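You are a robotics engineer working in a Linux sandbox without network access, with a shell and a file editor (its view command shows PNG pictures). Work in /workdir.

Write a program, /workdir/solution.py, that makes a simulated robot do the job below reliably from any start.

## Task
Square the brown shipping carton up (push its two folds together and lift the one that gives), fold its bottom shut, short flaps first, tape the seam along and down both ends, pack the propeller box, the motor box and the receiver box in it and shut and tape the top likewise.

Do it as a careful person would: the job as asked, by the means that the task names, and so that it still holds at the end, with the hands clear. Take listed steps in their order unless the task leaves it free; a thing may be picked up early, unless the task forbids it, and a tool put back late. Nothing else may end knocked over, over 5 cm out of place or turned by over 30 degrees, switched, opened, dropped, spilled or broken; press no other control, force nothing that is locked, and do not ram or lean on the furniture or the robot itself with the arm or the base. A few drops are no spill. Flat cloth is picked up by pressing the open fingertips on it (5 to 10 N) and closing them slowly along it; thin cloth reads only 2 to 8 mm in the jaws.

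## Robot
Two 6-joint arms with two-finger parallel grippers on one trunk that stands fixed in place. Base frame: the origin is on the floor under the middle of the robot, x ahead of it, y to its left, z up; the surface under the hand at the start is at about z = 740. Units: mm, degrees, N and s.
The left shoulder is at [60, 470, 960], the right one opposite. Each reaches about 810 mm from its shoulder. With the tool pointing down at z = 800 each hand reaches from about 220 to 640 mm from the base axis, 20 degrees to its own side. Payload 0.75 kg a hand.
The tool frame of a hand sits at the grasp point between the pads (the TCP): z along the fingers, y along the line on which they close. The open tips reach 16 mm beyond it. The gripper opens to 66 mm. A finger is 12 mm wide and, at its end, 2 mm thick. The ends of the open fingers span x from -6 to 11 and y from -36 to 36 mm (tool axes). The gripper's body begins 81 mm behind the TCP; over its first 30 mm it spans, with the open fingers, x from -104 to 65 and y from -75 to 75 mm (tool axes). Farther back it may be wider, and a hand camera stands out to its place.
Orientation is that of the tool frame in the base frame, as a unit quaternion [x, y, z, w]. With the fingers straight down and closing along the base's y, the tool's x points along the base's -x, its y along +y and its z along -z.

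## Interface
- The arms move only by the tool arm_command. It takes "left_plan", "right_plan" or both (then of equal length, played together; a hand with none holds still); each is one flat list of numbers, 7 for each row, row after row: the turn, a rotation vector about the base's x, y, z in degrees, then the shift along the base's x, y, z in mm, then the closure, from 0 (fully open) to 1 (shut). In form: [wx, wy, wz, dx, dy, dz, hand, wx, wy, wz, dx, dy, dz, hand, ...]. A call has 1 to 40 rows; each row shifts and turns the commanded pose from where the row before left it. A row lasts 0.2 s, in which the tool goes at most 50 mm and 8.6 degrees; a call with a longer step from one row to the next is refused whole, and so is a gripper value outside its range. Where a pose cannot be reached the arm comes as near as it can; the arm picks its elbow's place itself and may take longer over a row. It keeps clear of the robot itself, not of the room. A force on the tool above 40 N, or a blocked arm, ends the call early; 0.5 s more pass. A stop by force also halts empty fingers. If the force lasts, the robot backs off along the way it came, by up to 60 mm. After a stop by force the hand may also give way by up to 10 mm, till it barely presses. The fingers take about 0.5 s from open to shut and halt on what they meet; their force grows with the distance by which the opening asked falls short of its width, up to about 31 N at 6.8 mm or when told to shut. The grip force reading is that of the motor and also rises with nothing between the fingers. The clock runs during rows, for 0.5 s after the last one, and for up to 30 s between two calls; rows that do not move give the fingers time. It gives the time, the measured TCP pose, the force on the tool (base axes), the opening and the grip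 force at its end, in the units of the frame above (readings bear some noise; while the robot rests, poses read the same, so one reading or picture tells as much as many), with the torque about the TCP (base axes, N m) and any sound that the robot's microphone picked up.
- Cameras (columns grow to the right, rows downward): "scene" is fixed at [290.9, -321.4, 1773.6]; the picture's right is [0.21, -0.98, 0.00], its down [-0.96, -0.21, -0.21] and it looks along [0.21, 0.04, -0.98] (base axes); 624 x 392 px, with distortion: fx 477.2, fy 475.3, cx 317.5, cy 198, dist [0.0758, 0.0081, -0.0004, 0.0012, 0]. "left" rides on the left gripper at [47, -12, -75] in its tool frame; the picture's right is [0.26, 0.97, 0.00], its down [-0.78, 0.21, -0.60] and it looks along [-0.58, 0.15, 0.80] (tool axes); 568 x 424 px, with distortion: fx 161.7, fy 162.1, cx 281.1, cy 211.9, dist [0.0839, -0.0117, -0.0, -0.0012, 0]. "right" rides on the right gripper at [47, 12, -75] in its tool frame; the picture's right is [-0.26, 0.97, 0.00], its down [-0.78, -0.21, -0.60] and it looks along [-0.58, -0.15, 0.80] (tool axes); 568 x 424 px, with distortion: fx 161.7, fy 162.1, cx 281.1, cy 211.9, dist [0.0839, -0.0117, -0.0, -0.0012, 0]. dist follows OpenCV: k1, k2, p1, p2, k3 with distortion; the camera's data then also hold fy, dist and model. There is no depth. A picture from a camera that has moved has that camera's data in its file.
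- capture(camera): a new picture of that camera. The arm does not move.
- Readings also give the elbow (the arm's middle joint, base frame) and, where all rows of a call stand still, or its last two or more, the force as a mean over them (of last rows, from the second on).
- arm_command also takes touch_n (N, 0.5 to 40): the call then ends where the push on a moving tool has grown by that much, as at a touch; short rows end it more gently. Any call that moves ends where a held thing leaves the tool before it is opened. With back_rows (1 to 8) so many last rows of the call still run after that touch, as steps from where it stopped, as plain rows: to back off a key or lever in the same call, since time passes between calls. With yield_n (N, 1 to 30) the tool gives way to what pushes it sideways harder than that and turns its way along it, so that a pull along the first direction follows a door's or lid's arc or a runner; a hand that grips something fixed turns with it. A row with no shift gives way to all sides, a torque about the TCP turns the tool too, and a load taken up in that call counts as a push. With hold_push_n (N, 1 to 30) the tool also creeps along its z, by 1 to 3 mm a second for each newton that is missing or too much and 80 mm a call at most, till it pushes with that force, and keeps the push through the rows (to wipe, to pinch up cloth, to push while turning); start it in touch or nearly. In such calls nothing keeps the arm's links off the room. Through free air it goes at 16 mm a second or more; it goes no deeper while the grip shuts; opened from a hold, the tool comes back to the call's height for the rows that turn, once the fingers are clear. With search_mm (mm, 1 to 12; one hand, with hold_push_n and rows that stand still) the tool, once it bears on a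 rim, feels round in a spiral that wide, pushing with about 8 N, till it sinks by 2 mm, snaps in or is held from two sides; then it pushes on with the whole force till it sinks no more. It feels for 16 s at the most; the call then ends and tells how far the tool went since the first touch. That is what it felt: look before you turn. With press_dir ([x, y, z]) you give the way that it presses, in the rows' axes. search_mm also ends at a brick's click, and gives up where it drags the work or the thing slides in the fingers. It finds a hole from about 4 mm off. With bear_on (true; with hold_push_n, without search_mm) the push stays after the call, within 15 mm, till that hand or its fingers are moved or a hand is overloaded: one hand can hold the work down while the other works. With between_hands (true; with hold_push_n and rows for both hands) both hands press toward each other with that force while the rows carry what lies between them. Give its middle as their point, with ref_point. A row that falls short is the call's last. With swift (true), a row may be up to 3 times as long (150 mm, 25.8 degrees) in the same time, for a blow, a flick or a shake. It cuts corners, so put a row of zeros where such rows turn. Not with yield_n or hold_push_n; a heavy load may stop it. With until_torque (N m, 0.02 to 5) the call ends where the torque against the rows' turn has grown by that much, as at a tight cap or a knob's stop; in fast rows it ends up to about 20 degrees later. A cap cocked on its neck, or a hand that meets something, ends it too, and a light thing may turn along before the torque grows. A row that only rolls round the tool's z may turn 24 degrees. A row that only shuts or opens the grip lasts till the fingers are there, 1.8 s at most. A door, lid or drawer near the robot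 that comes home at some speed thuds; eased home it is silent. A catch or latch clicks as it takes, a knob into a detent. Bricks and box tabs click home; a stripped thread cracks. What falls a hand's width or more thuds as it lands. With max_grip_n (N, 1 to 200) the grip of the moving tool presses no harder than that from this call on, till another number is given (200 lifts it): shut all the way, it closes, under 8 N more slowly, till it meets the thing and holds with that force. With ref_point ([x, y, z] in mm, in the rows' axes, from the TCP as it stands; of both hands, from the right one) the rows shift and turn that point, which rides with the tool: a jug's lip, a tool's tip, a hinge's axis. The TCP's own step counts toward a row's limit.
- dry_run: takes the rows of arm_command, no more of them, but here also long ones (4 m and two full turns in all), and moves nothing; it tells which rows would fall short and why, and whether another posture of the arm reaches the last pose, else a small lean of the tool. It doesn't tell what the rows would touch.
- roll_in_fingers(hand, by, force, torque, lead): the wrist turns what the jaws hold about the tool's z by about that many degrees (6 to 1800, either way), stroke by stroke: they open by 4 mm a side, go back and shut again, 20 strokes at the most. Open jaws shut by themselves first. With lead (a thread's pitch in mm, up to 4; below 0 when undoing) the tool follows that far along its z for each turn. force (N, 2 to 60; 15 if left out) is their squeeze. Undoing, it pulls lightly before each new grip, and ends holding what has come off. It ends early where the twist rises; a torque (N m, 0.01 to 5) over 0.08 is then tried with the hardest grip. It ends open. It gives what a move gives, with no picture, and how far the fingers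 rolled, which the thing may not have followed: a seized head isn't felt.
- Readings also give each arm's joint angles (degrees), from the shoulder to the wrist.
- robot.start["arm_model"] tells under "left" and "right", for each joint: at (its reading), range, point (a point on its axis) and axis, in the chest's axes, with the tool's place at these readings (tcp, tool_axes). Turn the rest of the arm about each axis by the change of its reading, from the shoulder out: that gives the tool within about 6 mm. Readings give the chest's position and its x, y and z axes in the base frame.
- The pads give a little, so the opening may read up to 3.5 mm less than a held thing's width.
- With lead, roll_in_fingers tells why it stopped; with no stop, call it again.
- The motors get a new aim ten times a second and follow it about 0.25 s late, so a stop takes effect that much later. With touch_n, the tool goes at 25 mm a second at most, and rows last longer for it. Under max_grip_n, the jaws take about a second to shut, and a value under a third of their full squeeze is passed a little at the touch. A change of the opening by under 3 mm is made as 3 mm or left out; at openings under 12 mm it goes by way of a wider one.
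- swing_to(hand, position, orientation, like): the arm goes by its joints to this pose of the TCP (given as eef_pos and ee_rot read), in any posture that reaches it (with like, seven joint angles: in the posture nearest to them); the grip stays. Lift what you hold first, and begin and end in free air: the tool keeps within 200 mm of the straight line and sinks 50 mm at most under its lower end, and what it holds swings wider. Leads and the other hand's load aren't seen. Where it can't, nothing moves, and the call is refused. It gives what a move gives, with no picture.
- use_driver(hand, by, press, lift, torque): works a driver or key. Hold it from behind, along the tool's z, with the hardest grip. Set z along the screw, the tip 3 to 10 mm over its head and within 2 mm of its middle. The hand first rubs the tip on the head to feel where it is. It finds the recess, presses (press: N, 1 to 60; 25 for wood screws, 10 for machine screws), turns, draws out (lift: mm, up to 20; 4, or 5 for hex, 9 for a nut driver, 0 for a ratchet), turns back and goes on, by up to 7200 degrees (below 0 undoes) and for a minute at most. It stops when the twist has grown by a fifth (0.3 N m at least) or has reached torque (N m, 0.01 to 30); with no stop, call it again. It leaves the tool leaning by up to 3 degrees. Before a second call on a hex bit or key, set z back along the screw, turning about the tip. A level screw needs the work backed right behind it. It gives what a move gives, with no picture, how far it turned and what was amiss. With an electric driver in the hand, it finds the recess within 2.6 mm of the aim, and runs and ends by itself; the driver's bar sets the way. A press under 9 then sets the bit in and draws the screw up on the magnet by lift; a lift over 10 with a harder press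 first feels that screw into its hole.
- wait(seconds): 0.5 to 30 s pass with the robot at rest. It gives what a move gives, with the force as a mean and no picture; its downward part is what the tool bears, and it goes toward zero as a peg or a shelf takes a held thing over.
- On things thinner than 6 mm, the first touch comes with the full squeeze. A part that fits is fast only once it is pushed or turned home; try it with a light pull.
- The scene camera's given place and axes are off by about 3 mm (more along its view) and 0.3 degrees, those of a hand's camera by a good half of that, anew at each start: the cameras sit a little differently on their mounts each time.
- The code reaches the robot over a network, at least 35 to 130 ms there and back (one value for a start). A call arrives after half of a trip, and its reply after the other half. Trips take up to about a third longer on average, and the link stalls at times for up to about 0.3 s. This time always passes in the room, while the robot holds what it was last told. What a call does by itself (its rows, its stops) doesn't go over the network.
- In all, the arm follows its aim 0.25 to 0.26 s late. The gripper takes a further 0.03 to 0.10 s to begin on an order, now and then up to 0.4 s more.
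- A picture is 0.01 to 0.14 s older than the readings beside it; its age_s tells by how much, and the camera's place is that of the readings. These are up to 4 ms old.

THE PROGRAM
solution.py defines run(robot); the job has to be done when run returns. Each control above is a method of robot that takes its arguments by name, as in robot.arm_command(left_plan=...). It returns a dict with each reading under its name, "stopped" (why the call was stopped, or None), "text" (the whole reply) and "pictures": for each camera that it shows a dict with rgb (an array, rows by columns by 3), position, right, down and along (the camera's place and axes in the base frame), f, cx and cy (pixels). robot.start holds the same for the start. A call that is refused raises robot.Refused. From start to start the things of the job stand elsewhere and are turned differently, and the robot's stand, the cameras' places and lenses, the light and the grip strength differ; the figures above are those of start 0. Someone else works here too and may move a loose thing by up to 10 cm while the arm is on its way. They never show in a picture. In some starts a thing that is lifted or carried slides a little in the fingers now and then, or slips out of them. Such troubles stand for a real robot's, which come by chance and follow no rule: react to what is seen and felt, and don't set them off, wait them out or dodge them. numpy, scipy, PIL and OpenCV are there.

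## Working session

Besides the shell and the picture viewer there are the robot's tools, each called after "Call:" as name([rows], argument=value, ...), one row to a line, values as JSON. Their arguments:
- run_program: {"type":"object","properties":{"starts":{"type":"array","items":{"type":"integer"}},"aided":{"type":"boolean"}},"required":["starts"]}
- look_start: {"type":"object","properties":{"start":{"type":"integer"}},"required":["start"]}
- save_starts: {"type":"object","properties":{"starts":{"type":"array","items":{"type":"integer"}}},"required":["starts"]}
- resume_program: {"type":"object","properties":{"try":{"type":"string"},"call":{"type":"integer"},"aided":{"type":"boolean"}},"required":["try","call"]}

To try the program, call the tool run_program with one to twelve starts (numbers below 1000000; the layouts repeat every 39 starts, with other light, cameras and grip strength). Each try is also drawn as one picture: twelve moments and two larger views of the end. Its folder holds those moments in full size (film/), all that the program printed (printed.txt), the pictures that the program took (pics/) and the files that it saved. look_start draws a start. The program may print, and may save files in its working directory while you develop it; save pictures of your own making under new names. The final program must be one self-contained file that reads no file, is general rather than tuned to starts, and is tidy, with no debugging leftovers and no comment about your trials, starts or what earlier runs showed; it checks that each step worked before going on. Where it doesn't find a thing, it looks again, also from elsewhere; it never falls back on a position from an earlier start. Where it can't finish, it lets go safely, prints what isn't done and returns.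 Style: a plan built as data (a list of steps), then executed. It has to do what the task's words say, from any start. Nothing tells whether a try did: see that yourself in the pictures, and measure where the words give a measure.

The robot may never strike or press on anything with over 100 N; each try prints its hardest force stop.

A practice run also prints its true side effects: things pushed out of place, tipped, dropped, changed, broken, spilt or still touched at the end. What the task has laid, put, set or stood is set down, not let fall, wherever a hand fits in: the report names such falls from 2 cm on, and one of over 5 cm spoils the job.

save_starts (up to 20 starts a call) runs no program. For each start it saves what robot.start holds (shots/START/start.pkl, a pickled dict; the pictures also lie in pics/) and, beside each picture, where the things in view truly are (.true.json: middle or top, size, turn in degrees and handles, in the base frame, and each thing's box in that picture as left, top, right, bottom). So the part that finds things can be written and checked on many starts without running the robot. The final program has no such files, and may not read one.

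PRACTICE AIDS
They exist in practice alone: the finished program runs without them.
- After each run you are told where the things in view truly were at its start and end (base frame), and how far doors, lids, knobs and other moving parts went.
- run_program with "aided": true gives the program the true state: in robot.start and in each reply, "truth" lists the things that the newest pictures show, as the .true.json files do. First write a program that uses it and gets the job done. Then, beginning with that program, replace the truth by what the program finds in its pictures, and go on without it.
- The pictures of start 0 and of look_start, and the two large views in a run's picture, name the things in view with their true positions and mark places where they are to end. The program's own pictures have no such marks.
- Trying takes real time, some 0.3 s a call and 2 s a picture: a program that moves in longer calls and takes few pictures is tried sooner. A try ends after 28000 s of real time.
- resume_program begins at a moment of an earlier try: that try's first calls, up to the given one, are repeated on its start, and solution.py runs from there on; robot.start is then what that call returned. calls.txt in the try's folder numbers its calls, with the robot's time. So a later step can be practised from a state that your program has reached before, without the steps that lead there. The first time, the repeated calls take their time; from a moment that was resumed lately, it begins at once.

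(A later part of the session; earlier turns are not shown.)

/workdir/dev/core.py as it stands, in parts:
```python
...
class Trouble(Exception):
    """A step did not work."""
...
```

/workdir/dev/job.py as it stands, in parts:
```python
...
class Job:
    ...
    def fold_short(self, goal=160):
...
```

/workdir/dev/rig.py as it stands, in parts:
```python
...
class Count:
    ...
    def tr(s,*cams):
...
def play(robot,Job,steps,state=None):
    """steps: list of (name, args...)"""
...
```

Call:
run_program(starts=[0,19,31,30,12,14], aided=true)

```text
start 0: the program ran to its end; ended at 40 s after 31 calls; force stops 0; side effects: none; picture: runs/070_start0/film.png
truly, at the start (base frame, mm): brown shipping carton middle [500.0, -244.0, 742.0], turned -83.0 degrees; propeller box middle [535.0, 101.0, 757.0], turned -159.0 degrees; brown shipping carton inside top [455.0, -250.0, 828.0], turned -83.0 degrees; motor box middle [435.0, -39.0, 760.0], turned 26.0 degrees; receiver box middle [573.0, -38.0, 755.0], turned 43.0 degrees; brown shipping carton front bottom flap middle [407.0, -256.0, 742.0], turned to 0.0 degrees (shut 90.0, open 0.0); brown shipping carton left bottom flap middle [406.0, -221.0, 749.0], turned to 0.0 degrees (shut 90.0, open 0.0); brown shipping carton back bottom flap middle [428.0, -425.0, 752.0], turned to 0.0 degrees (shut 90.0, open 0.0); brown shipping carton left wall middle [495.0, -210.0, 749.0], turned to 2.0 degrees (shut 90.0, open 0.0); brown shipping carton back wall middle [521.0, -413.0, 752.0], turned to 178.0 degrees (shut 90.0, open 0.0); brown shipping carton left top flap middle [584.0, -198.0, 749.0], turned to 0.0 degrees (shut 90.0, open 0.0); brown shipping carton front top flap middle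 [593.0, -232.0, 742.0], turned to 0.0 degrees (shut 90.0, open 0.0); brown shipping carton back top flap middle [614.0, -401.0, 752.0], turned to 0.0 degrees (shut 90.0, open 0.0)
truly, at the end (base frame, mm): propeller box middle [600.0, 176.0, 757.0], turned -161.0 degrees; brown shipping carton inside top [455.0, -250.0, 828.0], turned -83.0 degrees; motor box middle [435.0, -39.0, 760.0], turned 26.0 degrees; receiver box middle [573.0, -38.0, 755.0], turned 43.0 degrees; brown shipping carton left top flap middle [584.0, -198.0, 749.0], turned to 0.0 degrees (shut 90.0, open 0.0); brown shipping carton left wall middle [495.0, -210.0, 749.0], turned to 2.0 degrees (shut 90.0, open 0.0); brown shipping carton left bottom flap middle [406.0, -221.0, 749.0], turned to 0.0 degrees (shut 90.0, open 0.0); brown shipping carton front top flap middle [593.0, -232.0, 742.0], turned to 0.0 degrees (shut 90.0, open 0.0); brown shipping carton back bottom flap middle [428.0, -425.0, 752.0], turned to 0.0 degrees (shut 90.0, open 0.0); brown shipping carton front bottom flap middle [407.0, -256.0, 742.0], turned to 0.0 degrees (shut 90.0, open 0.0); brown shipping carton back wall middle [521.0, -413.0, 752.0], turned to 178.0 degrees (shut 90.0, open 0.0)
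truly, parts that move: brown shipping carton front bottom flap turns from 90 (shut) to 0 (open) degrees: 0 at the start, 0 to 0 on the way, 0 at the end; brown shipping carton left bottom flap turns from 90 (shut) to 0 (open) degrees: 0 at the start, 0 to 0 on the way, 0 at the end; brown shipping carton back bottom flap turns from 90 (shut) to 0 (open) degrees: 0 at the start, 0 to 0 on the way, 0 at the end; brown shipping carton left wall turns from 90 (shut) to 0 (open) degrees: 2 at the start, 2 to 2 on the way, 2 at the end; brown shipping carton back wall turns from 90 (shut) to 0 (open) degrees: 178 at the start, 178 to 178 on the way, 178 at the end; brown shipping carton left top flap turns from 90 (shut) to 0 (open) degrees: 0 at the start, 0 to 0 on the way, 0 at the end; brown shipping carton front top flap turns from 90 (shut) to 0 (open) degrees: 0 at the start, 0 to 0 on the way, 0 at the end; brown shipping carton back top flap turns from 90 (shut) to 0 (open) degrees: 0 at the start, 0 to 0 on the way, 0 at the end

start 19: the program ran to its end; ended at 91 s after 53 calls; force stops 0; side effects: none; picture: runs/070_start19/film.png
truly, at the start (base frame, mm): brown shipping carton middle [388.0, -232.0, 742.0], turned -64.0 degrees; propeller box middle [390.0, 180.0, 757.0], turned -94.0 degrees; brown shipping carton inside top [348.0, -251.0, 828.0], turned -64.0 degrees; motor box middle [323.0, -34.0, 760.0], turned 45.0 degrees; receiver box middle [631.0, 69.0, 755.0], turned -146.0 degrees; brown shipping carton back wall middle [463.0, -384.0, 752.0], turned to 178.0 degrees (shut 90.0, open 0.0); brown shipping carton back bottom flap middle [378.0, -425.0, 752.0], turned to 0.0 degrees (shut 90.0, open 0.0); brown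 shipping carton left wall middle [372.0, -200.0, 749.0], turned to 2.0 degrees (shut 90.0, open 0.0); brown shipping carton front bottom flap middle [303.0, -273.0, 742.0], turned to 0.0 degrees (shut 90.0, open 0.0); brown shipping carton left bottom flap middle [292.0, -240.0, 749.0], turned to 0.0 degrees (shut 90.0, open 0.0); brown shipping carton back top flap middle [547.0, -343.0, 752.0], turned to 0.0 degrees (shut 90.0, open 0.0); brown shipping carton front top flap middle [472.0, -190.0, 742.0], turned to 0.0 degrees (shut 90.0, open 0.0); brown shipping carton left top flap middle [453.0, -160.0, 749.0], turned to 0.0 degrees (shut 90.0, open 0.0); leaflet middle [742.0, -264.0, 873.0], turned -86.0 degrees
truly, at the end (base frame, mm): brown shipping carton middle [388.0, -232.0, 742.0], turned -64.0 degrees; propeller box middle [333.0, 285.0, 757.0], turned 0.0 degrees; brown shipping carton inside top [348.0, -251.0, 828.0], turned -64.0 degrees; motor box middle [459.0, 287.0, 760.0], turned -180.0 degrees; receiver box middle [692.0, 3.0, 755.0], turned -155.0 degrees; brown shipping carton left top flap middle [453.0, -160.0, 749.0], turned to 0.0 degrees (shut 90.0, open 0.0); brown shipping carton front top flap middle [472.0, -190.0, 742.0], turned to 0.0 degrees (shut 90.0, open 0.0); leaflet middle [742.0, -264.0, 873.0], turned -86.0 degrees; brown shipping carton back bottom flap middle [378.0, -425.0, 752.0], turned to 0.0 degrees (shut 90.0, open 0.0); brown shipping carton front bottom flap middle [303.0, -273.0, 742.0], turned to 0.0 degrees (shut 90.0, open 0.0); brown shipping carton left bottom flap middle [292.0, -240.0, 749.0], turned to 0.0 degrees (shut 90.0, open 0.0); brown shipping carton left wall middle [372.0, -200.0, 749.0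], turned to 2.0 degrees (shut 90.0, open 0.0); brown shipping carton back wall middle [463.0, -384.0, 752.0], turned to 178.0 degrees (shut 90.0, open 0.0); brown shipping carton back top flap middle [547.0, -343.0, 752.0], turned to 0.0 degrees (shut 90.0, open 0.0); brown shipping carton right top flap middle [559.0, -376.0, 745.0], turned to -0.0 degrees (shut 90.0, open 0.0)
truly, parts that move: brown shipping carton back wall turns from 90 (shut) to 0 (open) degrees: 178 at the start, 178 to 178 on the way, 178 at the end; brown shipping carton back bottom flap turns from 90 (shut) to 0 (open) degrees: 0 at the start, 0 to 0 on the way, 0 at the end; brown shipping carton left wall turns from 90 (shut) to 0 (open) degrees: 2 at the start, 2 to 2 on the way, 2 at the end; brown shipping carton front bottom flap turns from 90 (shut) to 0 (open) degrees: 0 at the start, 0 to 0 on the way, 0 at the end; brown shipping carton left bottom flap turns from 90 (shut) to 0 (open) degrees: 0 at the start, 0 to 0 on the way, 0 at the end; brown shipping carton back top flap turns from 90 (shut) to 0 (open) degrees: 0 at the start, 0 to 0 on the way, 0 at the end; brown shipping carton front top flap turns from 90 (shut) to 0 (open) degrees: 0 at the start, 0 to 0 on the way, 0 at the end; brown shipping carton left top flap turns from 90 (shut) to 0 (open) degrees: 0 at the start, 0 to 0 on the way, 0 at the end

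start 31: the program ran to its end; ended at 103 s after 65 calls; force stops 1, the hardest at 40 N; side effects: spares carton back is still touched; picture: runs/070_start31/film.png
truly, at the start (base frame, mm): brown shipping carton middle [416.0, -46.0, 742.0], turned -87.0 degrees; propeller box middle [431.0, 207.0, 757.0], turned -108.0 degrees; brown shipping carton inside top [371.0, -48.0, 828.0], turned -87.0 degrees; motor box middle [327.0, 258.0, 760.0], turned 94.0 degrees; receiver box middle [642.0, 177.0, 755.0], turned 137.0 degrees; brown shipping carton left bottom flap middle [324.0, -15.0, 749.0], turned to 0.0 degrees (shut 90.0, open 0.0); brown shipping carton front bottom flap middle [322.0, -50.0, 742.0], turned to 0.0 degrees (shut 90.0, open 0.0); brown shipping carton left wall middle [414.0, -11.0, 749.0], turned to 2.0 degrees (shut 90.0, open 0.0); brown shipping carton back bottom flap middle [330.0, -220.0, 752.0], turned to 0.0 degrees (shut 90.0, open 0.0); brown shipping carton left top flap middle [504.0, -6.0, 749.0], turned to 0.0 degrees (shut 90.0, open 0.0); brown shipping carton back wall middle [424.0, -215.0, 752.0], turned to 178.0 degrees (shut 90.0, open 0.0); brown shipping carton front top flap middle [510.0, -41.0, 742.0], turned to 0.0 degrees (shut 90.0, open 0.0); brown shipping carton back top flap middle [518.0, -211.0, 752.0], turned to 0.0 degrees (shut 90.0, open 0.0)
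truly, at the end (base frame, mm): propeller box middle [435.0, 289.0, 757.0], turned 0.0 degrees; brown shipping carton inside top [375.0, -43.0, 828.0], turned -87.0 degrees; motor box middle [304.0, 291.0, 760.0], turned 180.0 degrees; receiver box middle [571.0, 286.0, 755.0], turned 179.0 degrees; brown shipping carton back wall middle [429.0, -210.0, 752.0], turned to 178.0 degrees (shut 90.0, open 0.0); brown shipping carton back top flap middle [523.0, -205.0, 752.0], turned to 0.0 degrees (shut 90.0, open 0.0); brown shipping carton front top flap middle [514.0, -35.0, 742.0], turned to 0.3 degrees (shut 90.0, open 0.0); brown shipping carton back bottom flap middle [335.0, -215.0, 752.0], turned to 0.0 degrees (shut 90.0, open 0.0); brown shipping carton left wall middle [418.0, -5.0, 749.0], turned to 2.0 degrees (shut 90.0, open 0.0); brown shipping carton left top flap middle [508.0, 0.0, 749.0], turned to -0.0 degrees (shut 90.0, open 0.0); brown shipping carton front bottom flap middle [326.0, -45.0, 742.0], turned to 0.1 degrees (shut 90.0, open 0.0); brown shipping carton left bottom flap middle [328.0, -10.0, 749.0], turned to 0.0 degrees (shut 90.0, open 0.0); red tape gun middle [443.0, -466.0, 769.0], turned 22.0 degrees; leaflet middle [783.0, -198.0, 873.0], turned -93.0 degrees
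truly, parts that move: brown shipping carton left bottom flap turns from 90 (shut) to 0 (open) degrees: 0 at the start, 0 to 0 on the way, 0 at the end; brown shipping carton front bottom flap turns from 90 (shut) to 0 (open) degrees: 0 at the start, 0 to 0.1 on the way, 0.1 at the end; brown shipping carton left wall turns from 90 (shut) to 0 (open) degrees: 2 at the start, 2 to 2 on the way, 2 at the end; brown shipping carton back bottom flap turns from 90 (shut) to 0 (open) degrees: 0 at the start, 0 to 0 on the way, 0 at the end; brown shipping carton left top flap turns from 90 (shut) to 0 (open) degrees: 0 at the start, 0 to 0 on the way, -0 at the end; brown shipping carton back wall turns from 90 (shut) to 0 (open) degrees: 178 at the start, 178 to 178 on the way, 178 at the end; brown shipping carton front top flap turns from 90 (shut) to 0 (open) degrees: 0 at the start, 0 to 0.3 on the way, 0.3 at the end; brown shipping carton back top flap turns from 90 (shut) to 0 (open) degrees: 0 at the start, 0 to 0 on the way, 0 at the end

start 30: the program ran to its end; ended at 128 s after 79 calls; force stops 1, the hardest at 40 N; side effects: spares carton back is still touched; picture: runs/070_start30/film.png
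truly, at the start (base frame, mm): brown shipping carton middle [434.0, -237.0, 742.0], turned -124.0 degrees; propeller box middle [404.0, 62.0, 757.0], turned -57.0 degrees; brown shipping carton inside top [397.0, -212.0, 828.0], turned -124.0 degrees; motor box middle [296.0, 14.0, 760.0], turned -94.0 degrees; receiver box middle [587.0, 74.0, 755.0], turned 39.0 degrees; brown shipping carton back bottom flap middle [262.0, -326.0, 752.0], turned to 0.0 degrees (shut 90.0, open 0.0); brown shipping carton back wall middle [340.0, -378.0, 752.0], turned to 178.0 degrees (shut 90.0, open 0.0); brown shipping carton front bottom flap middle [356.0, -185.0, 742.0], turned to 0.0 degrees (shut 90.0, open 0.0); brown shipping carton left bottom flap middle [378.0, -158.0, 749.0], turned to 0.0 degrees (shut 90.0, open 0.0); brown shipping carton left wall middle [453.0, -208.0, 749.0], turned to 2.0 degrees (shut 90.0, open 0.0); brown shipping carton back top flap middle [418.0, -430.0, 752.0], turned to 0.0 degrees (shut 90.0, open 0.0); brown shipping carton front top flap middle [512.0, -289.0, 742.0], turned to 0.0 degrees (shut 90.0, open 0.0); brown shipping carton left top flap middle [528.0, -258.0, 749.0], turned to 0.0 degrees (shut 90.0, open 0.0)
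truly, at the end (base frame, mm): propeller box middle [411.0, 289.0, 757.0], turned 0.0 degrees; brown shipping carton inside top [402.0, -205.0, 828.0], turned -123.0 degrees; motor box middle [279.0, 290.0, 760.0], turned 1.0 degrees; receiver box middle [543.0, 290.0, 755.0], turned 0.0 degrees; brown shipping carton back wall middle [345.0, -371.0, 752.0], turned to 178.0 degrees (shut 90.0, open 0.0); brown shipping carton back top flap middle [423.0, -423.0, 752.0], turned to 0.0 degrees (shut 90.0, open 0.0); brown shipping carton front top flap middle [517.0, -281.0, 742.0], turned to 0.1 degrees (shut 90.0, open 0.0); brown shipping carton back bottom flap middle [267.0, -319.0, 752.0], turned to 0.0 degrees (shut 90.0, open 0.0); brown shipping carton left wall middle [458.0, -200.0, 749.0], turned to 2.0 degrees (shut 90.0, open 0.0); brown shipping carton left top flap middle [533.0, -250.0, 749.0], turned to 0.0 degrees (shut 90.0, open 0.0); brown shipping carton front bottom flap middle [361.0, -177.0, 742.0], turned to 0.1 degrees (shut 90.0, open 0.0); brown shipping carton left bottom flap middle [383.0, -150.0, 749.0], turned to 0.0 degrees (shut 90.0, open 0.0); red tape gun middle [457.0, -666.0, 769.0], turned 13.0 degrees; leaflet middle [770.0, -171.0, 873.0], turned -91.0 degrees
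truly, parts that move: brown shipping carton back bottom flap turns from 90 (shut) to 0 (open) degrees: 0 at the start, 0 to 0 on the way, 0 at the end; brown shipping carton back wall turns from 90 (shut) to 0 (open) degrees: 178 at the start, 178 to 178 on the way, 178 at the end; brown shipping carton front bottom flap turns from 90 (shut) to 0 (open) degrees: 0 at the start, 0 to 0.1 on the way, 0.1 at the end; brown shipping carton left bottom flap turns from 90 (shut) to 0 (open) degrees: 0 at the start, 0 to 0 on the way, 0 at the end; brown shipping carton left wall turns from 90 (shut) to 0 (open) degrees: 2 at the start, 2 to 2 on the way, 2 at the end; brown shipping carton back top flap turns from 90 (shut) to 0 (open) degrees: 0 at the start, 0 to 0 on the way, 0 at the end; brown shipping carton front top flap turns from 90 (shut) to 0 (open) degrees: 0 at the start, 0 to 0.1 on the way, 0.1 at the end; brown shipping carton left top flap turns from 90 (shut) to 0 (open) degrees: 0 at the start, 0 to 0 on the way, 0 at the end

start 12: the program ran to its end; ended at 113 s after 68 calls; force stops 1, the hardest at 40 N; side effects: spares carton back is still touched; picture: runs/070_start12/film.png
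truly, at the start (base frame, mm): brown shipping carton middle [294.0, -168.0, 742.0], turned -80.0 degrees; propeller box middle [337.0, 178.0, 757.0], turned -175.0 degrees; brown shipping carton inside top [250.0, -176.0, 828.0], turned -80.0 degrees; motor box middle [315.0, 19.0, 760.0], turned -15.0 degrees; receiver box middle [489.0, 26.0, 755.0], turned 166.0 degrees; brown shipping carton back top flap middle [417.0, -318.0, 752.0], turned to 0.0 degrees (shut 90.0, open 0.0); brown shipping carton back wall middle [325.0, -335.0, 752.0], turned to 178.0 degrees (shut 90.0, open 0.0); brown shipping carton front top flap middle [386.0, -151.0, 742.0], turned to 0.0 degrees (shut 90.0, open 0.0); leaflet middle [688.0, -273.0, 873.0], turned -94.0 degrees; brown shipping carton back bottom flap middle [232.0, -352.0, 752.0], turned to 0.0 degrees (shut 90.0, open 0.0); brown shipping carton left top flap middle [376.0, -117.0, 749.0], turned to 0.0 degrees (shut 90.0, open 0.0); brown shipping carton left wall middle [287.0, -133.0, 749.0], turned to 2.0 degrees (shut 90.0, open 0.0); red tape gun middle [448.0, -584.0, 769.0], turned -2.0 degrees; brown shipping carton left bottom flap middle [199.0, -150.0, 749.0], turned to 0.0 degrees (shut 90.0, open 0.0); brown shipping carton front bottom flap middle [202.0, -185.0, 742.0], turned to 0.0 degrees (shut 90.0, open 0.0)
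truly, at the end (base frame, mm): propeller box middle [303.0, 290.0, 757.0], turned 0.0 degrees; brown shipping carton inside top [273.0, -150.0, 828.0], turned -81.0 degrees; motor box middle [433.0, 290.0, 760.0], turned 0.0 degrees; receiver box middle [575.0, 290.0, 755.0], turned 180.0 degrees; brown shipping carton back wall middle [345.0, -310.0, 752.0], turned to 178.0 degrees (shut 90.0, open 0.0); brown shipping carton back top flap middle [437.0, -296.0, 752.0], turned to 0.0 degrees (shut 90.0, open 0.0); brown shipping carton front top flap middle [410.0, -128.0, 742.0], turned to 0.1 degrees (shut 90.0, open 0.0); brown shipping carton back bottom flap middle [252.0, -325.0, 752.0], turned to 0.0 degrees (shut 90.0, open 0.0); brown shipping carton left wall middle [312.0, -108.0, 749.0], turned to 2.0 degrees (shut 90.0, open 0.0); brown shipping carton front bottom flap middle [225.0, -158.0, 742.0], turned to 0.0 degrees (shut 90.0, open 0.0); brown shipping carton left top flap middle [401.0, -94.0, 749.0], turned to 0.0 degrees (shut 90.0, open 0.0); brown shipping carton left bottom flap middle [223.0, -122.0, 749.0], turned to 0.0 degrees (shut 90.0, open 0.0); leaflet middle [688.0, -273.0, 873.0], turned -94.0 degrees; red tape gun middle [448.0, -584.0, 769.0], turned -2.0 degrees
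truly, parts that move: brown shipping carton back top flap turns from 90 (shut) to 0 (open) degrees: 0 at the start, 0 to 0 on the way, 0 at the end; brown shipping carton back wall turns from 90 (shut) to 0 (open) degrees: 178 at the start, 178 to 178 on the way, 178 at the end; brown shipping carton front top flap turns from 90 (shut) to 0 (open) degrees: 0 at the start, 0 to 0.1 on the way, 0.1 at the end; brown shipping carton back bottom flap turns from 90 (shut) to 0 (open) degrees: 0 at the start, 0 to 0 on the way, 0 at the end; brown shipping carton left top flap turns from 90 (shut) to 0 (open) degrees: 0 at the start, 0 to 0 on the way, 0 at the end; brown shipping carton left wall turns from 90 (shut) to 0 (open) degrees: 2 at the start, 2 to 2 on the way, 2 at the end; brown shipping carton left bottom flap turns from 90 (shut) to 0 (open) degrees: 0 at the start, 0 to 0 on the way, 0 at the end; brown shipping carton front bottom flap turns from 90 (shut) to 0 (open) degrees: 0 at the start, 0 to 0 on the way, 0 at the end

start 14: the program ran to its end; ended at 254 s after 142 calls; force stops 0; side effects: none; picture: runs/070_start14/film.png
truly, at the start (base frame, mm): propeller box middle [340.0, 45.0, 757.0], turned -94.0 degrees; brown shipping carton inside top [366.0, -201.0, 828.0], turned -105.0 degrees; motor box middle [250.0, 88.0, 760.0], turned 174.0 degrees; receiver box middle [457.0, 116.0, 755.0], turned 125.0 degrees; brown shipping carton back top flap middle [454.0, -401.0, 752.0], turned to 0.0 degrees (shut 90.0, open 0.0); brown shipping carton back wall middle [363.0, -376.0, 752.0], turned to 178.0 degrees (shut 90.0, open 0.0); brown shipping carton front top flap middle [499.0, -238.0, 742.0], turned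 to 0.0 degrees (shut 90.0, open 0.0); brown shipping carton left top flap middle [505.0, -203.0, 749.0], turned to 0.0 degrees (shut 90.0, open 0.0); brown shipping carton left wall middle [418.0, -179.0, 749.0], turned to 2.0 degrees (shut 90.0, open 0.0); leaflet middle [714.0, -290.0, 873.0], turned -90.0 degrees; brown shipping carton back bottom flap middle [273.0, -352.0, 752.0], turned to 0.0 degrees (shut 90.0, open 0.0); brown shipping carton front bottom flap middle [318.0, -188.0, 742.0], turned to 0.0 degrees (shut 90.0, open 0.0); brown shipping carton left bottom flap middle [331.0, -155.0, 749.0], turned to 0.0 degrees (shut 90.0, open 0.0); red tape gun middle [354.0, -646.0, 769.0], turned 10.0 degrees
truly, at the end (base frame, mm): brown shipping carton middle [327.0, -35.0, 876.0], turned -67.0 degrees; propeller box middle [416.0, 292.0, 757.0], turned 0.0 degrees; brown shipping carton inside top [407.0, -1.0, 921.0], turned -67.0 degrees; motor box middle [283.0, 295.0, 760.0], turned 0.0 degrees; receiver box middle [549.0, 293.0, 755.0], turned -180.0 degrees; brown shipping carton front bottom flap middle [328.0, -34.0, 970.0], turned to 1.4 degrees (shut 90.0, open 0.0); brown shipping carton back bottom flap middle [515.0, -63.0, 965.0], turned to -29.3 degrees (shut 90.0, open 0.0); brown shipping carton left bottom flap middle [365.0, 59.0, 966.0], turned to 0.9 degrees (shut 90.0, open 0.0); brown shipping carton right bottom flap middle [458.0, -165.0, 966.0], turned to 1.0 degrees (shut 90.0, open 0.0); brown shipping carton back wall middle [496.0, -71.0, 876.0], turned to 126.1 degrees (shut 90.0, open 0.0); brown shipping carton left wall middle [365.0, 59.0, 876.0], turned to 53.9 degrees (shut 90.0, open 0.0); brown shipping carton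 right wall middle [458.0, -165.0, 876.0], turned to 53.9 degrees (shut 90.0, open 0.0); brown shipping carton back top flap middle [492.0, -73.0, 783.0], turned to 5.3 degrees (shut 90.0, open 0.0); brown shipping carton front top flap middle [327.0, -35.0, 783.0], turned to -0.3 degrees (shut 90.0, open 0.0); brown shipping carton left top flap middle [365.0, 58.0, 786.0], turned to 1.1 degrees (shut 90.0, open 0.0); brown shipping carton right top flap middle [457.0, -166.0, 786.0], turned to -1.5 degrees (shut 90.0, open 0.0)
truly, parts that move: brown shipping carton back top flap turns from 90 (shut) to 0 (open) degrees: 0 at the start, -1.3 to 17.3 on the way, 5.3 at the end; brown shipping carton back wall turns from 90 (shut) to 0 (open) degrees: 178 at the start, 49 to 178 on the way, 126.1 at the end; brown shipping carton front top flap turns from 90 (shut) to 0 (open) degrees: 0 at the start, -3.3 to 1.5 on the way, -0.3 at the end; brown shipping carton left top flap turns from 90 (shut) to 0 (open) degrees: 0 at the start, -1.3 to 3.8 on the way, 1.1 at the end; brown shipping carton left wall turns from 90 (shut) to 0 (open) degrees: 2 at the start, 2 to 131 on the way, 53.9 at the end; brown shipping carton back bottom flap turns from 90 (shut) to 0 (open) degrees: 0 at the start, -60.9 to 0 on the way, -29.3 at the end; brown shipping carton front bottom flap turns from 90 (shut) to 0 (open) degrees: 0 at the start, -7.4 to 2.1 on the way, 1.4 at the end; brown shipping carton left bottom flap turns from 90 (shut) to 0 (open) degrees: 0 at the start, -1.3 to 0.9 on the way, 0.9 at the end
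```

```bash
cd /workdir; for s in 0 19; do echo "#### $s"; grep -A100 "== survey" runs/070_start$s/log.txt | grep -v "route\|File\|\^\^\|~~" | cut -c1-150 | tail -12; done; for s in 31 30 12; do echo "#### $s"; grep -A100 "== place_blank" runs/070_start$s/log.txt | grep -v "route\|File\|\^\^\|~~"| cut -c1-200; done; echo; grep -A100 "== catch_flap" runs/070_start14/log.txt | grep -v "route\|File\|\^\^\|~~"| cut -c1-170 | tail -32
```

```text
#### 0
[27 36s]  L p[519 87 794] e[0 0 -3] r[0 0 0] F[1 -3 4] w66
[28 36s]  L p[518 88 792] e[-1 2 -5] r[0 0 0] F[10 -11 -4] w66
[29 37s]  L p[518 89 792] e[0 2 -5] r[0 0 0] F[1 -2 -5] w66
[30 38s]  L p[521 86 774] e[3 0 7] r[0 -1 0] F[-3 4 3] w66
[31 40s]  L p[519 86 768] e[0 0 1] r[0 0 0] F[-4 4 3] w0
Traceback (most recent call last):
core.Trouble: the fingers missed the propeller box

#### 19
   drag left 6.8204414804692 0.9 [-47.3  70.6  -0. ] [-36.6  68.4  43.5   4.6  18.2  -5.5] [-33.5  56.7  59.9  -1.3  31.4   2.2]
[51 90s]  L p[648 35 831] e[-3 -2 -4] r[0 1 0] F[-14 10 3] w66
[52 90s]  L p[652 36 835] e[1 -1 0] r[0 0 0] F[12 -9 -4] w66
   box receiver box [692.5   6.4  24.9] 0.67 [[692.0, 3.0, 755.0], -155.0]
 "/workdir/dev/rig.py", line 94, in play
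    try: getattr(job,st[0])(*st[1:]) if isinstance(st[0],str) else st[0](job,*st[1:])
    self.park(name)
    grip = self.pick(name, PLAIN_GRIPS)
    (self.park if self.grip_for(name, PLAIN_GRIPS) else self.draw_near)(name)
    raise Trouble(f"the {name} is out of reach")
core.Trouble: the receiver box is out of reach

#### 31
== place_blank
   blank [417.2 -45.3 -86.9] [416.0, -46.0, 742.0] -87.0
[62 99s]  R p[445 -147 827] e[-1 -2 -3] r[0 1 0] F[-7 -6 1] w66
[63 100s]  R p[445 -147 778] e[-1 -1 -2] r[0 0 0] F[1 2 4] w66
[64 102s]  R p[446 -146 773] e[0 0 4] r[0 0 0] F[3 0 32] w66
[65 103s] stopped in row 3 (right hand): the force on the tool passed  R p[449 -141 774] e[0 0 0] r[0 0 0] F[7 6 1] w66
Traceback (most recent call last):
core.Trouble: stopped in row 3 (right hand): the force on the tool passed its limit at 40 N (the readings are from after the stop); the commanded pose is now the measured one

#### 30
== place_blank
   blank [ 434.2 -237.8 -123.6] [434.0, -237.0, 742.0] -124.0
[76 124s]  R p[395 -331 830] e[0 1 -1] r[0 0 0] F[-6 -3 3] w66
[77 125s]  R p[395 -331 779] e[0 1 -1] r[0 0 0] F[1 1 4] w66
[78 126s]  R p[396 -332 771] e[0 0 1] r[0 0 0] F[-2 -2 27] w66
[79 128s] stopped in row 3 (right hand): the force on the tool passed  R p[401 -324 772] e[0 0 0] r[0 0 0] F[8 6 0] w66
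Traceback (most recent call last):
core.Trouble: stopped in row 3 (right hand): the force on the tool passed its limit at 40 N (the readings are from after the stop); the commanded pose is now the measured one

#### 12
== place_blank
   blank [ 294.6 -168.9  -79.4] [294.0, -168.0, 742.0] -80.0
[65 108s]  R p[331 -262 828] e[2 0 -3] r[0 0 -1] F[1 2 3] w66
[66 110s]  R p[329 -262 780] e[-1 -1 -1] r[0 0 0] F[1 2 3] w66
[67 111s]  R p[330 -261 772] e[0 0 1] r[0 0 0] F[1 1 24] w66
[68 113s] stopped in row 5 (right hand): the force on the tool passed  R p[350 -235 772] e[0 0 0] r[0 0 0] F[6 6 -2] w66
Traceback (most recent call last):
core.Trouble: stopped in row 5 (right hand): the force on the tool passed its limit at 40 N (the readings are from after the stop); the commanded pose is now the measured one


    truth [272.0, 54.0, 876.0] -144.0 90 BBF=-23 BW=49 LW=131 RW=131
[121 209s]  L p[364 204 884] e[1 1 1] r[0 0 0] F[-4 2 1] w48 R p[340 -141 882] e[-1 2 -2] r[0 0 0] F[8 4 -6] w48
[122 210s]  L p[360 239 885] e[-1 0 1] r[0 0 0] F[6 -2 -6] w48 R p[343 -177 881] e[0 2 -2] r[0 0 0] F[7 3 -6] w48
    truth [289.0, 91.0, 876.0] -130.0 90 BBF=-23 BW=92 LW=88 RW=88
   carton [ 349.6   30.8 -130.2   89.1    0.    -0.7  -22.3    0.4] 0.94
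[125 215s]  L p[238 440 1054] e[-2 0 4] r[-1 -1 0] F[0 0 -4] w48 R p[238 -443 1054] e[-2 -3 4] r[0 -1 0] F[1 1 -4] w48
   saved 125
== fold_short
[126 218s]  L p[449 144 1030] e[-3 -2 -5] r[1 0 0] F[-12 7 -5] w66
[127 221s]  R p[254 -84 1034] e[-3 0 -5] r[-1 0 0] F[-3 -7 -3] w66
[128 222s]  L p[454 148 999] e[2 1 -5] r[0 1 0] F[15 -8 3] w66 R p[256 -84 1004] e[-1 0 -2] r[0 0 0] F[0 2 4] w66
[129 223s]  L p[453 147 1000] e[2 1 -4] r[0 0 0] F[14 -8 2] w66
[130 224s]  L p[452 146 1001] e[0 0 -3] r[0 0 0] F[11 -6 1] w66 R p[256 -84 1004] e[0 0 -2] r[0 0 0] F[1 2 -5] w66
[132 235s]  L p[425 104 918] e[11 2 26] r[-2 -3 0] F[-2 1 24] w65 R p[296 -31 907] e[2 8 15] r[2 -1 0] F[-3 -5 14] w66
    truth [336.0, 42.0, 876.0] -71.0 92 BBF=-37 fBF=2 BTF=17 fTF=-3 LTF=4 RTF=-12 BW=141 LW=39 RW=39
[134 238s]  L p[400 85 1025] e[2 2 2] r[0 0 0] F[-9 8 -4] w66 R p[309 -19 1022] e[-1 1 -4] r[0 1 0] F[0 0 -5] w66
[135 242s]  L p[238 439 1057] e[-2 -1 7] r[0 -1 0] F[4 -2 5] w66
[136 246s]  R p[240 -440 1055] e[0 0 5] r[0 -1 0] F[5 2 3] w66
    truth [327.0, -35.0, 876.0] -67.0 90 LW=54 RW=54
   carton [ 334.6   32.7 -130.1   86.7    0.4   90.4  -21.5   90. ] 0.09
   saved 138
== slide seam
   fan 20
[139 250s]  R p[431 -50 1026] e[-2 0 -6] r[-1 1 0] F[-11 -9 -4] w66
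[140 251s]  R p[423 -41 988] e[2 -1 -7] r[-1 1 0] F[12 11 2] w66
[141 252s]  R p[422 -40 993] e[1 1 -1] r[0 0 0] F[13 11 2] w66
[142 254s]  R p[420 -40 993] e[-1 1 -2] r[0 0 0] F[4 4 -3] w0
Traceback (most recent call last):
core.Trouble: the fingers missed the flap
```

```bash
cd /workdir; grep -A100 "== clear_table" runs/070_start0/log.txt | head -8 | cut -c1-150; for s in 31 30 12 14; do echo "## $s"; grep "   box\|drag" runs/070_start$s/log.txt | cut -c1-110; done; ls runs/070_start14/pics | tail -5; ls runs/070_start14/film
```

```text
== clear_table
   route left 1
[25 34s]  L p[516 87 833] e[0 -1 -4] r[0 0 0] F[-9 10 2] w66
   box propeller box [537.6  92.9  19.7] 1.0 [[535.0, 101.0, 757.0], -159.0]
[27 36s]  L p[519 87 794] e[0 0 -3] r[0 0 0] F[1 -3 4] w66
[28 36s]  L p[518 88 792] e[-1 2 -5] r[0 0 0] F[10 -11 -4] w66
[29 37s]  L p[518 89 792] e[0 2 -5] r[0 0 0] F[1 -2 -5] w66
[30 38s]  L p[521 86 774] e[3 0 7] r[0 -1 0] F[-3 4 3] w66
## 31
   box propeller box [431.5 207.8  72.4] 1.0 [[431.0, 207.0, 757.0], -108.0]
   box motor box [327.7 257.8  93.6] 1.0 [[327.0, 258.0, 760.0], 94.0]
   box receiver box [641.6 178.6 136.7] 0.88 [[642.0, 177.0, 755.0], 137.0]
   box motor box [326.9 258.   94.3] 0.93 [[327.0, 258.0, 760.0], 94.0]
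   box propeller box [430.6 208.7  72.6] 0.99 [[431.0, 207.0, 757.0], -108.0]
   box receiver box [640.7 181.2 137.2] 1.0 [[642.0, 177.0, 755.0], 137.0]
## 30
   box propeller box [404.6  60.2 123.2] 0.93 [[404.0, 62.0, 757.0], -57.0]
   box motor box None 0 [[296.0, 14.0, 760.0], -94.0]
   box motor box [298.1  13.2  85.3] 0.67 [[296.0, 14.0, 760.0], -94.0]
   box receiver box [586.7  72.9  39.2] 1.0 [[587.0, 74.0, 755.0], 39.0]
   box motor box [297.6  15.2  85.2] 0.96 [[296.0, 14.0, 760.0], -94.0]
   box propeller box [405.6  62.5 123.1] 0.89 [[404.0, 62.0, 757.0], -57.0]
   drag left 14.488134629803293 0.9 [-53.7  65.9  -0. ] [-38.2  61.   56.    2.8  18.   -3.5] [-36.1  51.4  68
   box receiver box [590.2  72.7  39.1] 0.78 [[587.0, 74.0, 755.0], 39.0]
   box receiver box [531.9 136.1  37. ] 1.0 [[532.0, 138.0, 755.0], 37.0]
   box receiver box [533.6 136.4  36.9] 1.0 [[532.0, 138.0, 755.0], 37.0]
## 12
   box propeller box [337.9 176.    4.8] 0.97 [[337.0, 178.0, 757.0], -175.0]
   box motor box [315.9  17.3 165.1] 0.9 [[315.0, 19.0, 760.0], -15.0]
   box receiver box [490.1  24.  165.9] 0.93 [[489.0, 26.0, 755.0], 166.0]
   box propeller box [340.1 177.5   5. ] 0.99 [[337.0, 178.0, 757.0], -175.0]
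   box motor box [318.1  18.7 164.8] 0.99 [[315.0, 19.0, 760.0], -15.0]
   box receiver box [492.1  24.1 165.8] 0.83 [[489.0, 26.0, 755.0], 166.0]
## 14
   box propeller box [336.5  41.   85.3] 0.92 [[340.0, 45.0, 757.0], -94.0]
   box motor box [246.5  83.7 173.9] 0.92 [[250.0, 88.0, 760.0], 174.0]
   box receiver box [452.8 111.7 125.2] 0.89 [[457.0, 116.0, 755.0], 125.0]
   box motor box [245.5  83.1 173.9] 0.7 [[250.0, 88.0, 760.0], 174.0]
   box propeller box [336.3  41.5  85.8] 0.99 [[340.0, 45.0, 757.0], -94.0]
   box receiver box [453.5 113.1 124.9] 0.91 [[457.0, 116.0, 755.0], 125.0]
158_scene.png
162_scene.json
162_scene.png
163_scene.json
163_scene.png
00_0s.png
01_18s.png
02_41s.png
03_67s.png
04_91s.png
05_114s.png
06_141s.png
07_164s.png
08_185s.png
09_206s.png
10_233s.png
11_254s.png
```

View /workdir/runs/070_start14/film.png

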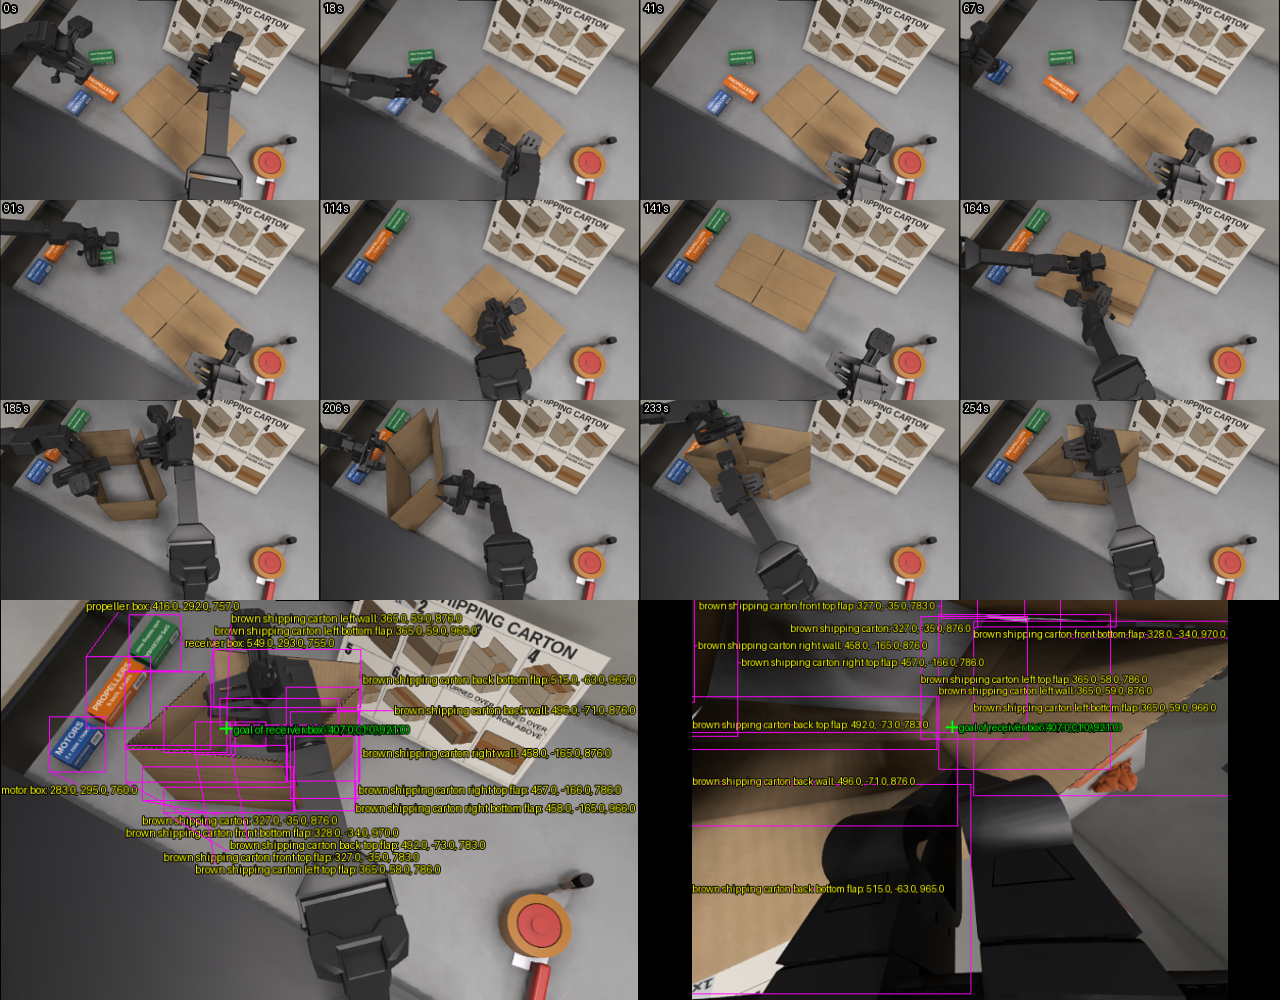

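```bash
cd /workdir; grep -v route runs/070_start0/log.txt | head -34 | grep -v "^\[" | cut -c1-200; grep "bundle\|blank \[" runs/070_start{14,19,31,30,12}/log.txt | cut -c1-200
cp solution.py /tmp/sol_full.py
cat > solution.py <<'E'
import sys; sys.path.insert(0,'/workdir/dev')
from tp import *
def probe(j):
    mv=j.body.move
    def move(**k):
        if k.get('hold')==20:
            for i in range(5): mv(left=k['left'][i],right=k['right'][i],speed=9); j.robot.tr('scene','left','right')
            raise Trouble('enough')
        mv(**k); j.robot.tr()
    j.body.move=move; j.fold_short()
def run(robot):
    play(robot,Job,[(probe,)],'070_start14/125.pkl')
E
```

```text
== calibrate
   blank [ 494.9 -250.   -82.7] [500.0, -244.0, 742.0] -83.0
   mount left [ 2.8 -0.9  0.4]
   mount right [-1.9 -1.5  2.7]
   view left [-77.  17.  95.  32.  41. -68.] [-7.5  5.1  7.  -4.   3.9  2.9] 0.86 145
   view left [-66.  35.  59.   3.  82.  -3.] [-4.6  2.9  3.  -3.7  2.3  3.3] 0.95 150
   view left [-70.  39.  74.  54.  49.   6.] [-6.8 -2.6  0.5 -4.5  3.8  2.6] 0.82 173
   view left [-50.  44.  63. -47.  63.   9.] [-3.1 10.7  8.  -2.7  3.3  5.3] 0.89 188
   view left [-55.  26.  91. -32.  22.  24.] [-5.3 -6.7  7.7 -3.3  2.6  5.3] 0.99 198
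   view right [ -35.   -6.  147.   59.   64. -102.] [-0.1 -5.7 -1.3  1.6 -1.2  2.2] 0.71 120
   view right [-25. -50. 155.  38.  60. -90.] [-2.7 -7.8 -3.2  0.4  0.5  2.8] 0.89 150
   view right [ 12. -31. 146.  -7.  36. -84.] [-3.7 -5.3 -1.7 -1.4  1.5  1.1] 0.89 147
   view right [  3. -12. 124.   9.  64.   4.] [-6.5 -2.5  0.1 -0.7  1.2  1.6] 0.75 120
   view right [ 44.  -4. 141. -58.  56.  45.] [ 1.  -9.4  5.3 -2.1  0.8  0. ] 0.74 112
   bundle [ 0.3 -0.5  0.2 -2.9 -1.9 -3.1 -0.6 -0.  -0.2 -0.3  2.  -1.6  0.9 -0.3 -3.8 -0.  -0.1 -0.2  2.5 -0.5 -0.3] 0.3193139506332151 13
   saved 18
== survey
   edges [296. 300. 292.] [300. 300. 400.] leaflet [ 690. -376.  -89.]
   blank [ 497.1 -250.4  -82.8] [500.0, -244.0, 742.0] -83.0
   gun [ 521.6 -715.3   17.3] 1.0 [[533.0, -710.0, 769.0], 19.0]
   box propeller box [533.9  95.7  20.7] 0.93 [[535.0, 101.0, 757.0], -159.0]
   box motor box [433.  -42.8  25.9] 0.92 [[435.0, -39.0, 760.0], 26.0]
   box receiver box [572.  -43.6  42.3] 1.0 [[573.0, -38.0, 755.0], 43.0]
   saved 24
== clear_table
runs/070_start14/log.txt:   blank [ 411.7 -208.8 -105. ] None None
runs/070_start14/log.txt:   bundle [ 0.4 -0.1  0.2 -1.8  1.1 -0.1  0.6  0.1  0.  -2.8  1.4  1.4 -2.4 -1.3  1.2 -0.3  0.3 -0.3 -7.4 -7.5 -0.3] 0.3924698340623054 16
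runs/070_start14/log.txt:   blank [ 404.4 -215.7 -105.2] [409.0, -213.0, 742.0] -105.0
runs/070_start14/log.txt:   blank [ 404.4 -215.7 -105.3] [409.0, -213.0, 742.0] -105.0
runs/070_start14/log.txt:   blank [440.4  23.4 -91.2] [409.0, -213.0, 742.0] -105.0
runs/070_start14/log.txt:   blank [438.5  28.  -89.1] [409.0, -213.0, 742.0] -105.0
runs/070_start14/log.txt:   blank [438.5  28.  -89.1] [409.0, -213.0, 742.0] -105.0
runs/070_start19/log.txt:   blank [ 385.6 -227.5  -63.7] [388.0, -232.0, 742.0] -64.0
runs/070_start19/log.txt:   bundle [-1.3  0.1  0.3  3.9 -1.   1.4 -0.  -0.   0.2  0.8  0.   1.3  0.1  0.1  1.2  0.  -0.1 -0.1  2.6 -1.  -0.1] 0.2580363304023985 20
runs/070_start19/log.txt:   blank [ 388.1 -228.5  -63.8] [388.0, -232.0, 742.0] -64.0
runs/070_start31/log.txt:   blank [415.7 -48.9 -87.1] [416.0, -46.0, 742.0] -87.0
runs/070_start31/log.txt:   bundle [ 0.6 -0.  -0.1 -0.5  1.1  2.5  2.2  0.  -0.3 -4.5 -1.1 -1.7  0.1  0.9  0.8  0.1 -0.1  0.2  1.4  3.6  0.3] 0.3095174367975124 15
runs/070_start31/log.txt:   blank [417.2 -45.3 -86.9] [416.0, -46.0, 742.0] -87.0
runs/070_start31/log.txt:   blank [417.2 -45.3 -86.9] [416.0, -46.0, 742.0] -87.0
runs/070_start30/log.txt:   blank [ 436.7 -233.8 -123.4] [434.0, -237.0, 742.0] -124.0
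runs/070_start30/log.txt:   bundle [-1.2 -0.1 -0.2  2.6 -0.6 -1.5 -0.7 -0.  -0.1  2.   0.3  0.1 -0.5 -1.3 -3.9 -0.1  0.1 -0.1 -2.4 -4.  -0.2] 0.46066066065728667 32
runs/070_start30/log.txt:   blank [ 434.3 -237.7 -123.6] [434.0, -237.0, 742.0] -124.0
runs/070_start30/log.txt:   blank [ 434.2 -237.8 -123.6] [434.0, -237.0, 742.0] -124.0
runs/070_start12/log.txt:   blank [ 294.1 -158.2  -79.2] [294.0, -168.0, 742.0] -80.0
runs/070_start12/log.txt:   bundle [ -0.5   0.1   0.2   1.1  -1.7   2.8   0.7   0.1  -0.1  -2.2  -0.4   1.2  -0.6  -2.5   2.1  -0.4  -0.   -0.2   0.7 -10.8  -0.2] 0.37178228665432145 18
runs/070_start12/log.txt:   blank [ 294.6 -169.   -79.4] [294.0, -168.0, 742.0] -80.0
runs/070_start12/log.txt:   blank [ 294.6 -168.9  -79.4] [294.0, -168.0, 742.0] -80.0
```

Call:
resume_program(try="070_start14", call=125, aided=true)

```text
start 14: the program ran to its end; ended at 233 s after 30 calls; force stops 0; side effects: spares carton left bottom is still touched; spares carton right bottom is still touched; picture: runs/071_start14/film.png
truly, at the start (base frame, mm): propeller box middle [340.0, 45.0, 757.0], turned -94.0 degrees; brown shipping carton inside top [366.0, -201.0, 828.0], turned -105.0 degrees; motor box middle [250.0, 88.0, 760.0], turned 174.0 degrees; receiver box middle [457.0, 116.0, 755.0], turned 125.0 degrees; brown shipping carton back top flap middle [454.0, -401.0, 752.0], turned to 0.0 degrees (shut 90.0, open 0.0); brown shipping carton back wall middle [363.0, -376.0, 752.0], turned to 178.0 degrees (shut 90.0, open 0.0); brown shipping carton front top flap middle [499.0, -238.0, 742.0], turned to 0.0 degrees (shut 90.0, open 0.0); brown shipping carton left top flap middle [505.0, -203.0, 749.0], turned to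 0.0 degrees (shut 90.0, open 0.0); brown shipping carton left wall middle [418.0, -179.0, 749.0], turned to 2.0 degrees (shut 90.0, open 0.0); leaflet middle [714.0, -290.0, 873.0], turned -90.0 degrees; brown shipping carton back bottom flap middle [273.0, -352.0, 752.0], turned to 0.0 degrees (shut 90.0, open 0.0); brown shipping carton front bottom flap middle [318.0, -188.0, 742.0], turned to 0.0 degrees (shut 90.0, open 0.0); brown shipping carton left bottom flap middle [331.0, -155.0, 749.0], turned to 0.0 degrees (shut 90.0, open 0.0); red tape gun middle [354.0, -646.0, 769.0], turned 10.0 degrees
truly, at the end (base frame, mm): brown shipping carton middle [290.0, 88.0, 876.0], turned -127.0 degrees; propeller box middle [416.0, 292.0, 757.0], turned 0.0 degrees; brown shipping carton inside top [359.0, 36.0, 921.0], turned -127.0 degrees; motor box middle [283.0, 295.0, 760.0], turned 0.0 degrees; receiver box middle [549.0, 293.0, 755.0], turned -180.0 degrees; brown shipping carton left bottom flap middle [406.0, 100.0, 943.0], turned to 62.5 degrees (shut 90.0, open 0.0); brown shipping carton right bottom flap middle [308.0, -35.0, 942.0], turned to 64.0 degrees (shut 90.0, open 0.0); brown shipping carton left wall middle [430.0, 129.0, 876.0], turned to 87.0 degrees (shut 90.0, open 0.0); brown shipping carton right wall middle [283.0, -65.0, 876.0], turned to 87.0 degrees (shut 90.0, open 0.0); brown shipping carton front bottom flap middle [289.0, 88.0, 970.0], turned to -1.0 degrees (shut 90.0, open 0.0); brown shipping carton back bottom flap middle [436.0, -34.0, 967.0], turned to -22.8 degrees (shut 90.0, open 0.0); brown shipping carton back wall middle [423.0, -24.0, 876.0], turned to 93.0 degrees (shut 90.0, open 0.0); brown shipping carton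 left top flap middle [431.0, 130.0, 787.0], turned to -1.1 degrees (shut 90.0, open 0.0); brown shipping carton right top flap middle [283.0, -64.0, 787.0], turned to 0.9 degrees (shut 90.0, open 0.0); brown shipping carton front top flap middle [291.0, 88.0, 783.0], turned to 0.9 degrees (shut 90.0, open 0.0); brown shipping carton back top flap middle [423.0, -23.0, 783.0], turned to 0.8 degrees (shut 90.0, open 0.0)
truly, parts that move: brown shipping carton back top flap turns from 90 (shut) to 0 (open) degrees: 0 at the start, -1.3 to 2.6 on the way, 0.8 at the end; brown shipping carton back wall turns from 90 (shut) to 0 (open) degrees: 178 at the start, 49 to 178 on the way, 93 at the end; brown shipping carton front top flap turns from 90 (shut) to 0 (open) degrees: 0 at the start, 0 to 1.5 on the way, 0.9 at the end; brown shipping carton left top flap turns from 90 (shut) to 0 (open) degrees: 0 at the start, -1.3 to 0 on the way, -1.1 at the end; brown shipping carton left wall turns from 90 (shut) to 0 (open) degrees: 2 at the start, 2 to 131 on the way, 87 at the end; brown shipping carton back bottom flap turns from 90 (shut) to 0 (open) degrees: 0 at the start, -60.9 to 0 on the way, -22.8 at the end; brown shipping carton front bottom flap turns from 90 (shut) to 0 (open) degrees: 0 at the start, -7.4 to 1 on the way, -1 at the end; brown shipping carton left bottom flap turns from 90 (shut) to 0 (open) degrees: 0 at the start, -1.3 to 62.5 on the way, 62.5 at the end
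```

```bash
cd /workdir; grep -v route runs/071_start14/log.txt | cut -c1-150 | head -26
```

```text
== probe
[126 218s]  L p[449 144 1030] e[-2 -2 -5] r[1 0 0] F[-12 7 -5] w66
    truth [289.0, 91.0, 876.0] -130.0 90 BBF=-23 BW=92 LW=88 RW=88
[128 221s]  R p[254 -84 1033] e[-2 0 -5] r[-1 0 0] F[-3 -8 -3] w66
    truth [289.0, 91.0, 876.0] -130.0 90 BBF=-23 BW=92 LW=88 RW=88
[130 223s]  L p[453 147 999] e[2 1 -5] r[0 1 0] F[15 -10 3] w66 R p[256 -83 1005] e[-1 1 -2] r[0 0 0] F[1 2 5] w66
    truth [289.0, 91.0, 876.0] -130.0 90 BBF=-23 BW=92 LW=88 RW=88
[132 224s]  L p[453 148 1000] e[1 1 -4] r[0 0 0] F[16 -9 2] w66
    truth [289.0, 91.0, 876.0] -130.0 90 BBF=-23 BW=92 LW=88 RW=88
[134 225s]  L p[451 147 1000] e[0 0 -3] r[0 0 0] F[10 -6 0] w66 R p[256 -84 1004] e[0 0 -3] r[0 0 0] F[3 7 0] w66
    truth [289.0, 91.0, 876.0] -130.0 90 BBF=-23 BW=92 LW=88 RW=88
[136 226s]  L p[442 135 1007] e[0 0 0] r[0 0 0] F[14 -8 3] w66 R p[265 -74 1011] e[-1 -1 1] r[0 0 0] F[-4 -8 -3] w66
    truth [289.0, 91.0, 876.0] -130.0 90 BBF=-23 BW=93 LW=87 RW=87
[140 228s]  L p[433 125 1006] e[4 4 -1] r[0 0 1] F[16 -7 3] w66 R p[276 -59 1008] e[-2 -1 -1] r[-1 0 0] F[-6 -11 -3] w66
    truth [290.0, 88.0, 876.0] -127.0 90 BBF=-23 LBF=11 RBF=12 BW=93 LW=87 RW=87
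[144 229s]  L p[423 112 1000] e[5 5 -1] r[0 0 0] F[11 -3 2] w66 R p[289 -44 1001] e[-1 1 -3] r[-1 0 0] F[-7 -10 -1] w66
    truth [290.0, 88.0, 877.0] -127.0 90 BBF=-23 LBF=24 RBF=29 BW=93 LW=87 RW=87
[148 231s]  L p[410 97 987] e[2 2 -1] r[0 0 0] F[14 -8 4] w66 R p[298 -33 991] e[-1 0 -1] r[0 0 0] F[-6 -9 2] w66
    truth [290.0, 88.0, 876.0] -127.0 90 BBF=-23 LBF=43 RBF=43 BW=93 LW=87 RW=87
[152 232s]  L p[400 86 969] e[1 1 1] r[0 0 0] F[3 0 8] w66 R p[308 -23 970] e[-1 0 -1] r[0 0 1] F[-4 -5 4] w66
    truth [290.0, 88.0, 876.0] -127.0 90 BBF=-23 LBF=62 RBF=64 BW=93 LW=87 RW=87
Traceback (most recent call last):
  File "/workdir/dev/rig.py", line 94, in play
    try: getattr(job,st[0])(*st[1:]) if isinstance(st[0],str) else st[0](job,*st[1:])
                                                                   ~~~~~^^^^^^^^^^^^^
  File "solution.py", line 10, in probe
```

```bash
cd /workdir; grep -n "^13[0-3]\b\|^ *13[0-3]" runs/070_start14/calls.txt | cut -c1-200; python3 -c "
import cv2,numpy as np
a=cv2.imread('runs/070_start14/film/10_233s.png'); print(a.shape); import glob; f=sorted(glob.glob('runs/071_start14/film/*'))[-1]; b=cv2.imread(f); cv2.imwrite('v/a.png',np.hstack([a,b]))"
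```

```text
130:130 224.3 s arm_command
131:131 233.0 s arm_command
132:132 235.0 s arm_command
133:133 235.1 s capture
(400, 640, 3)
```

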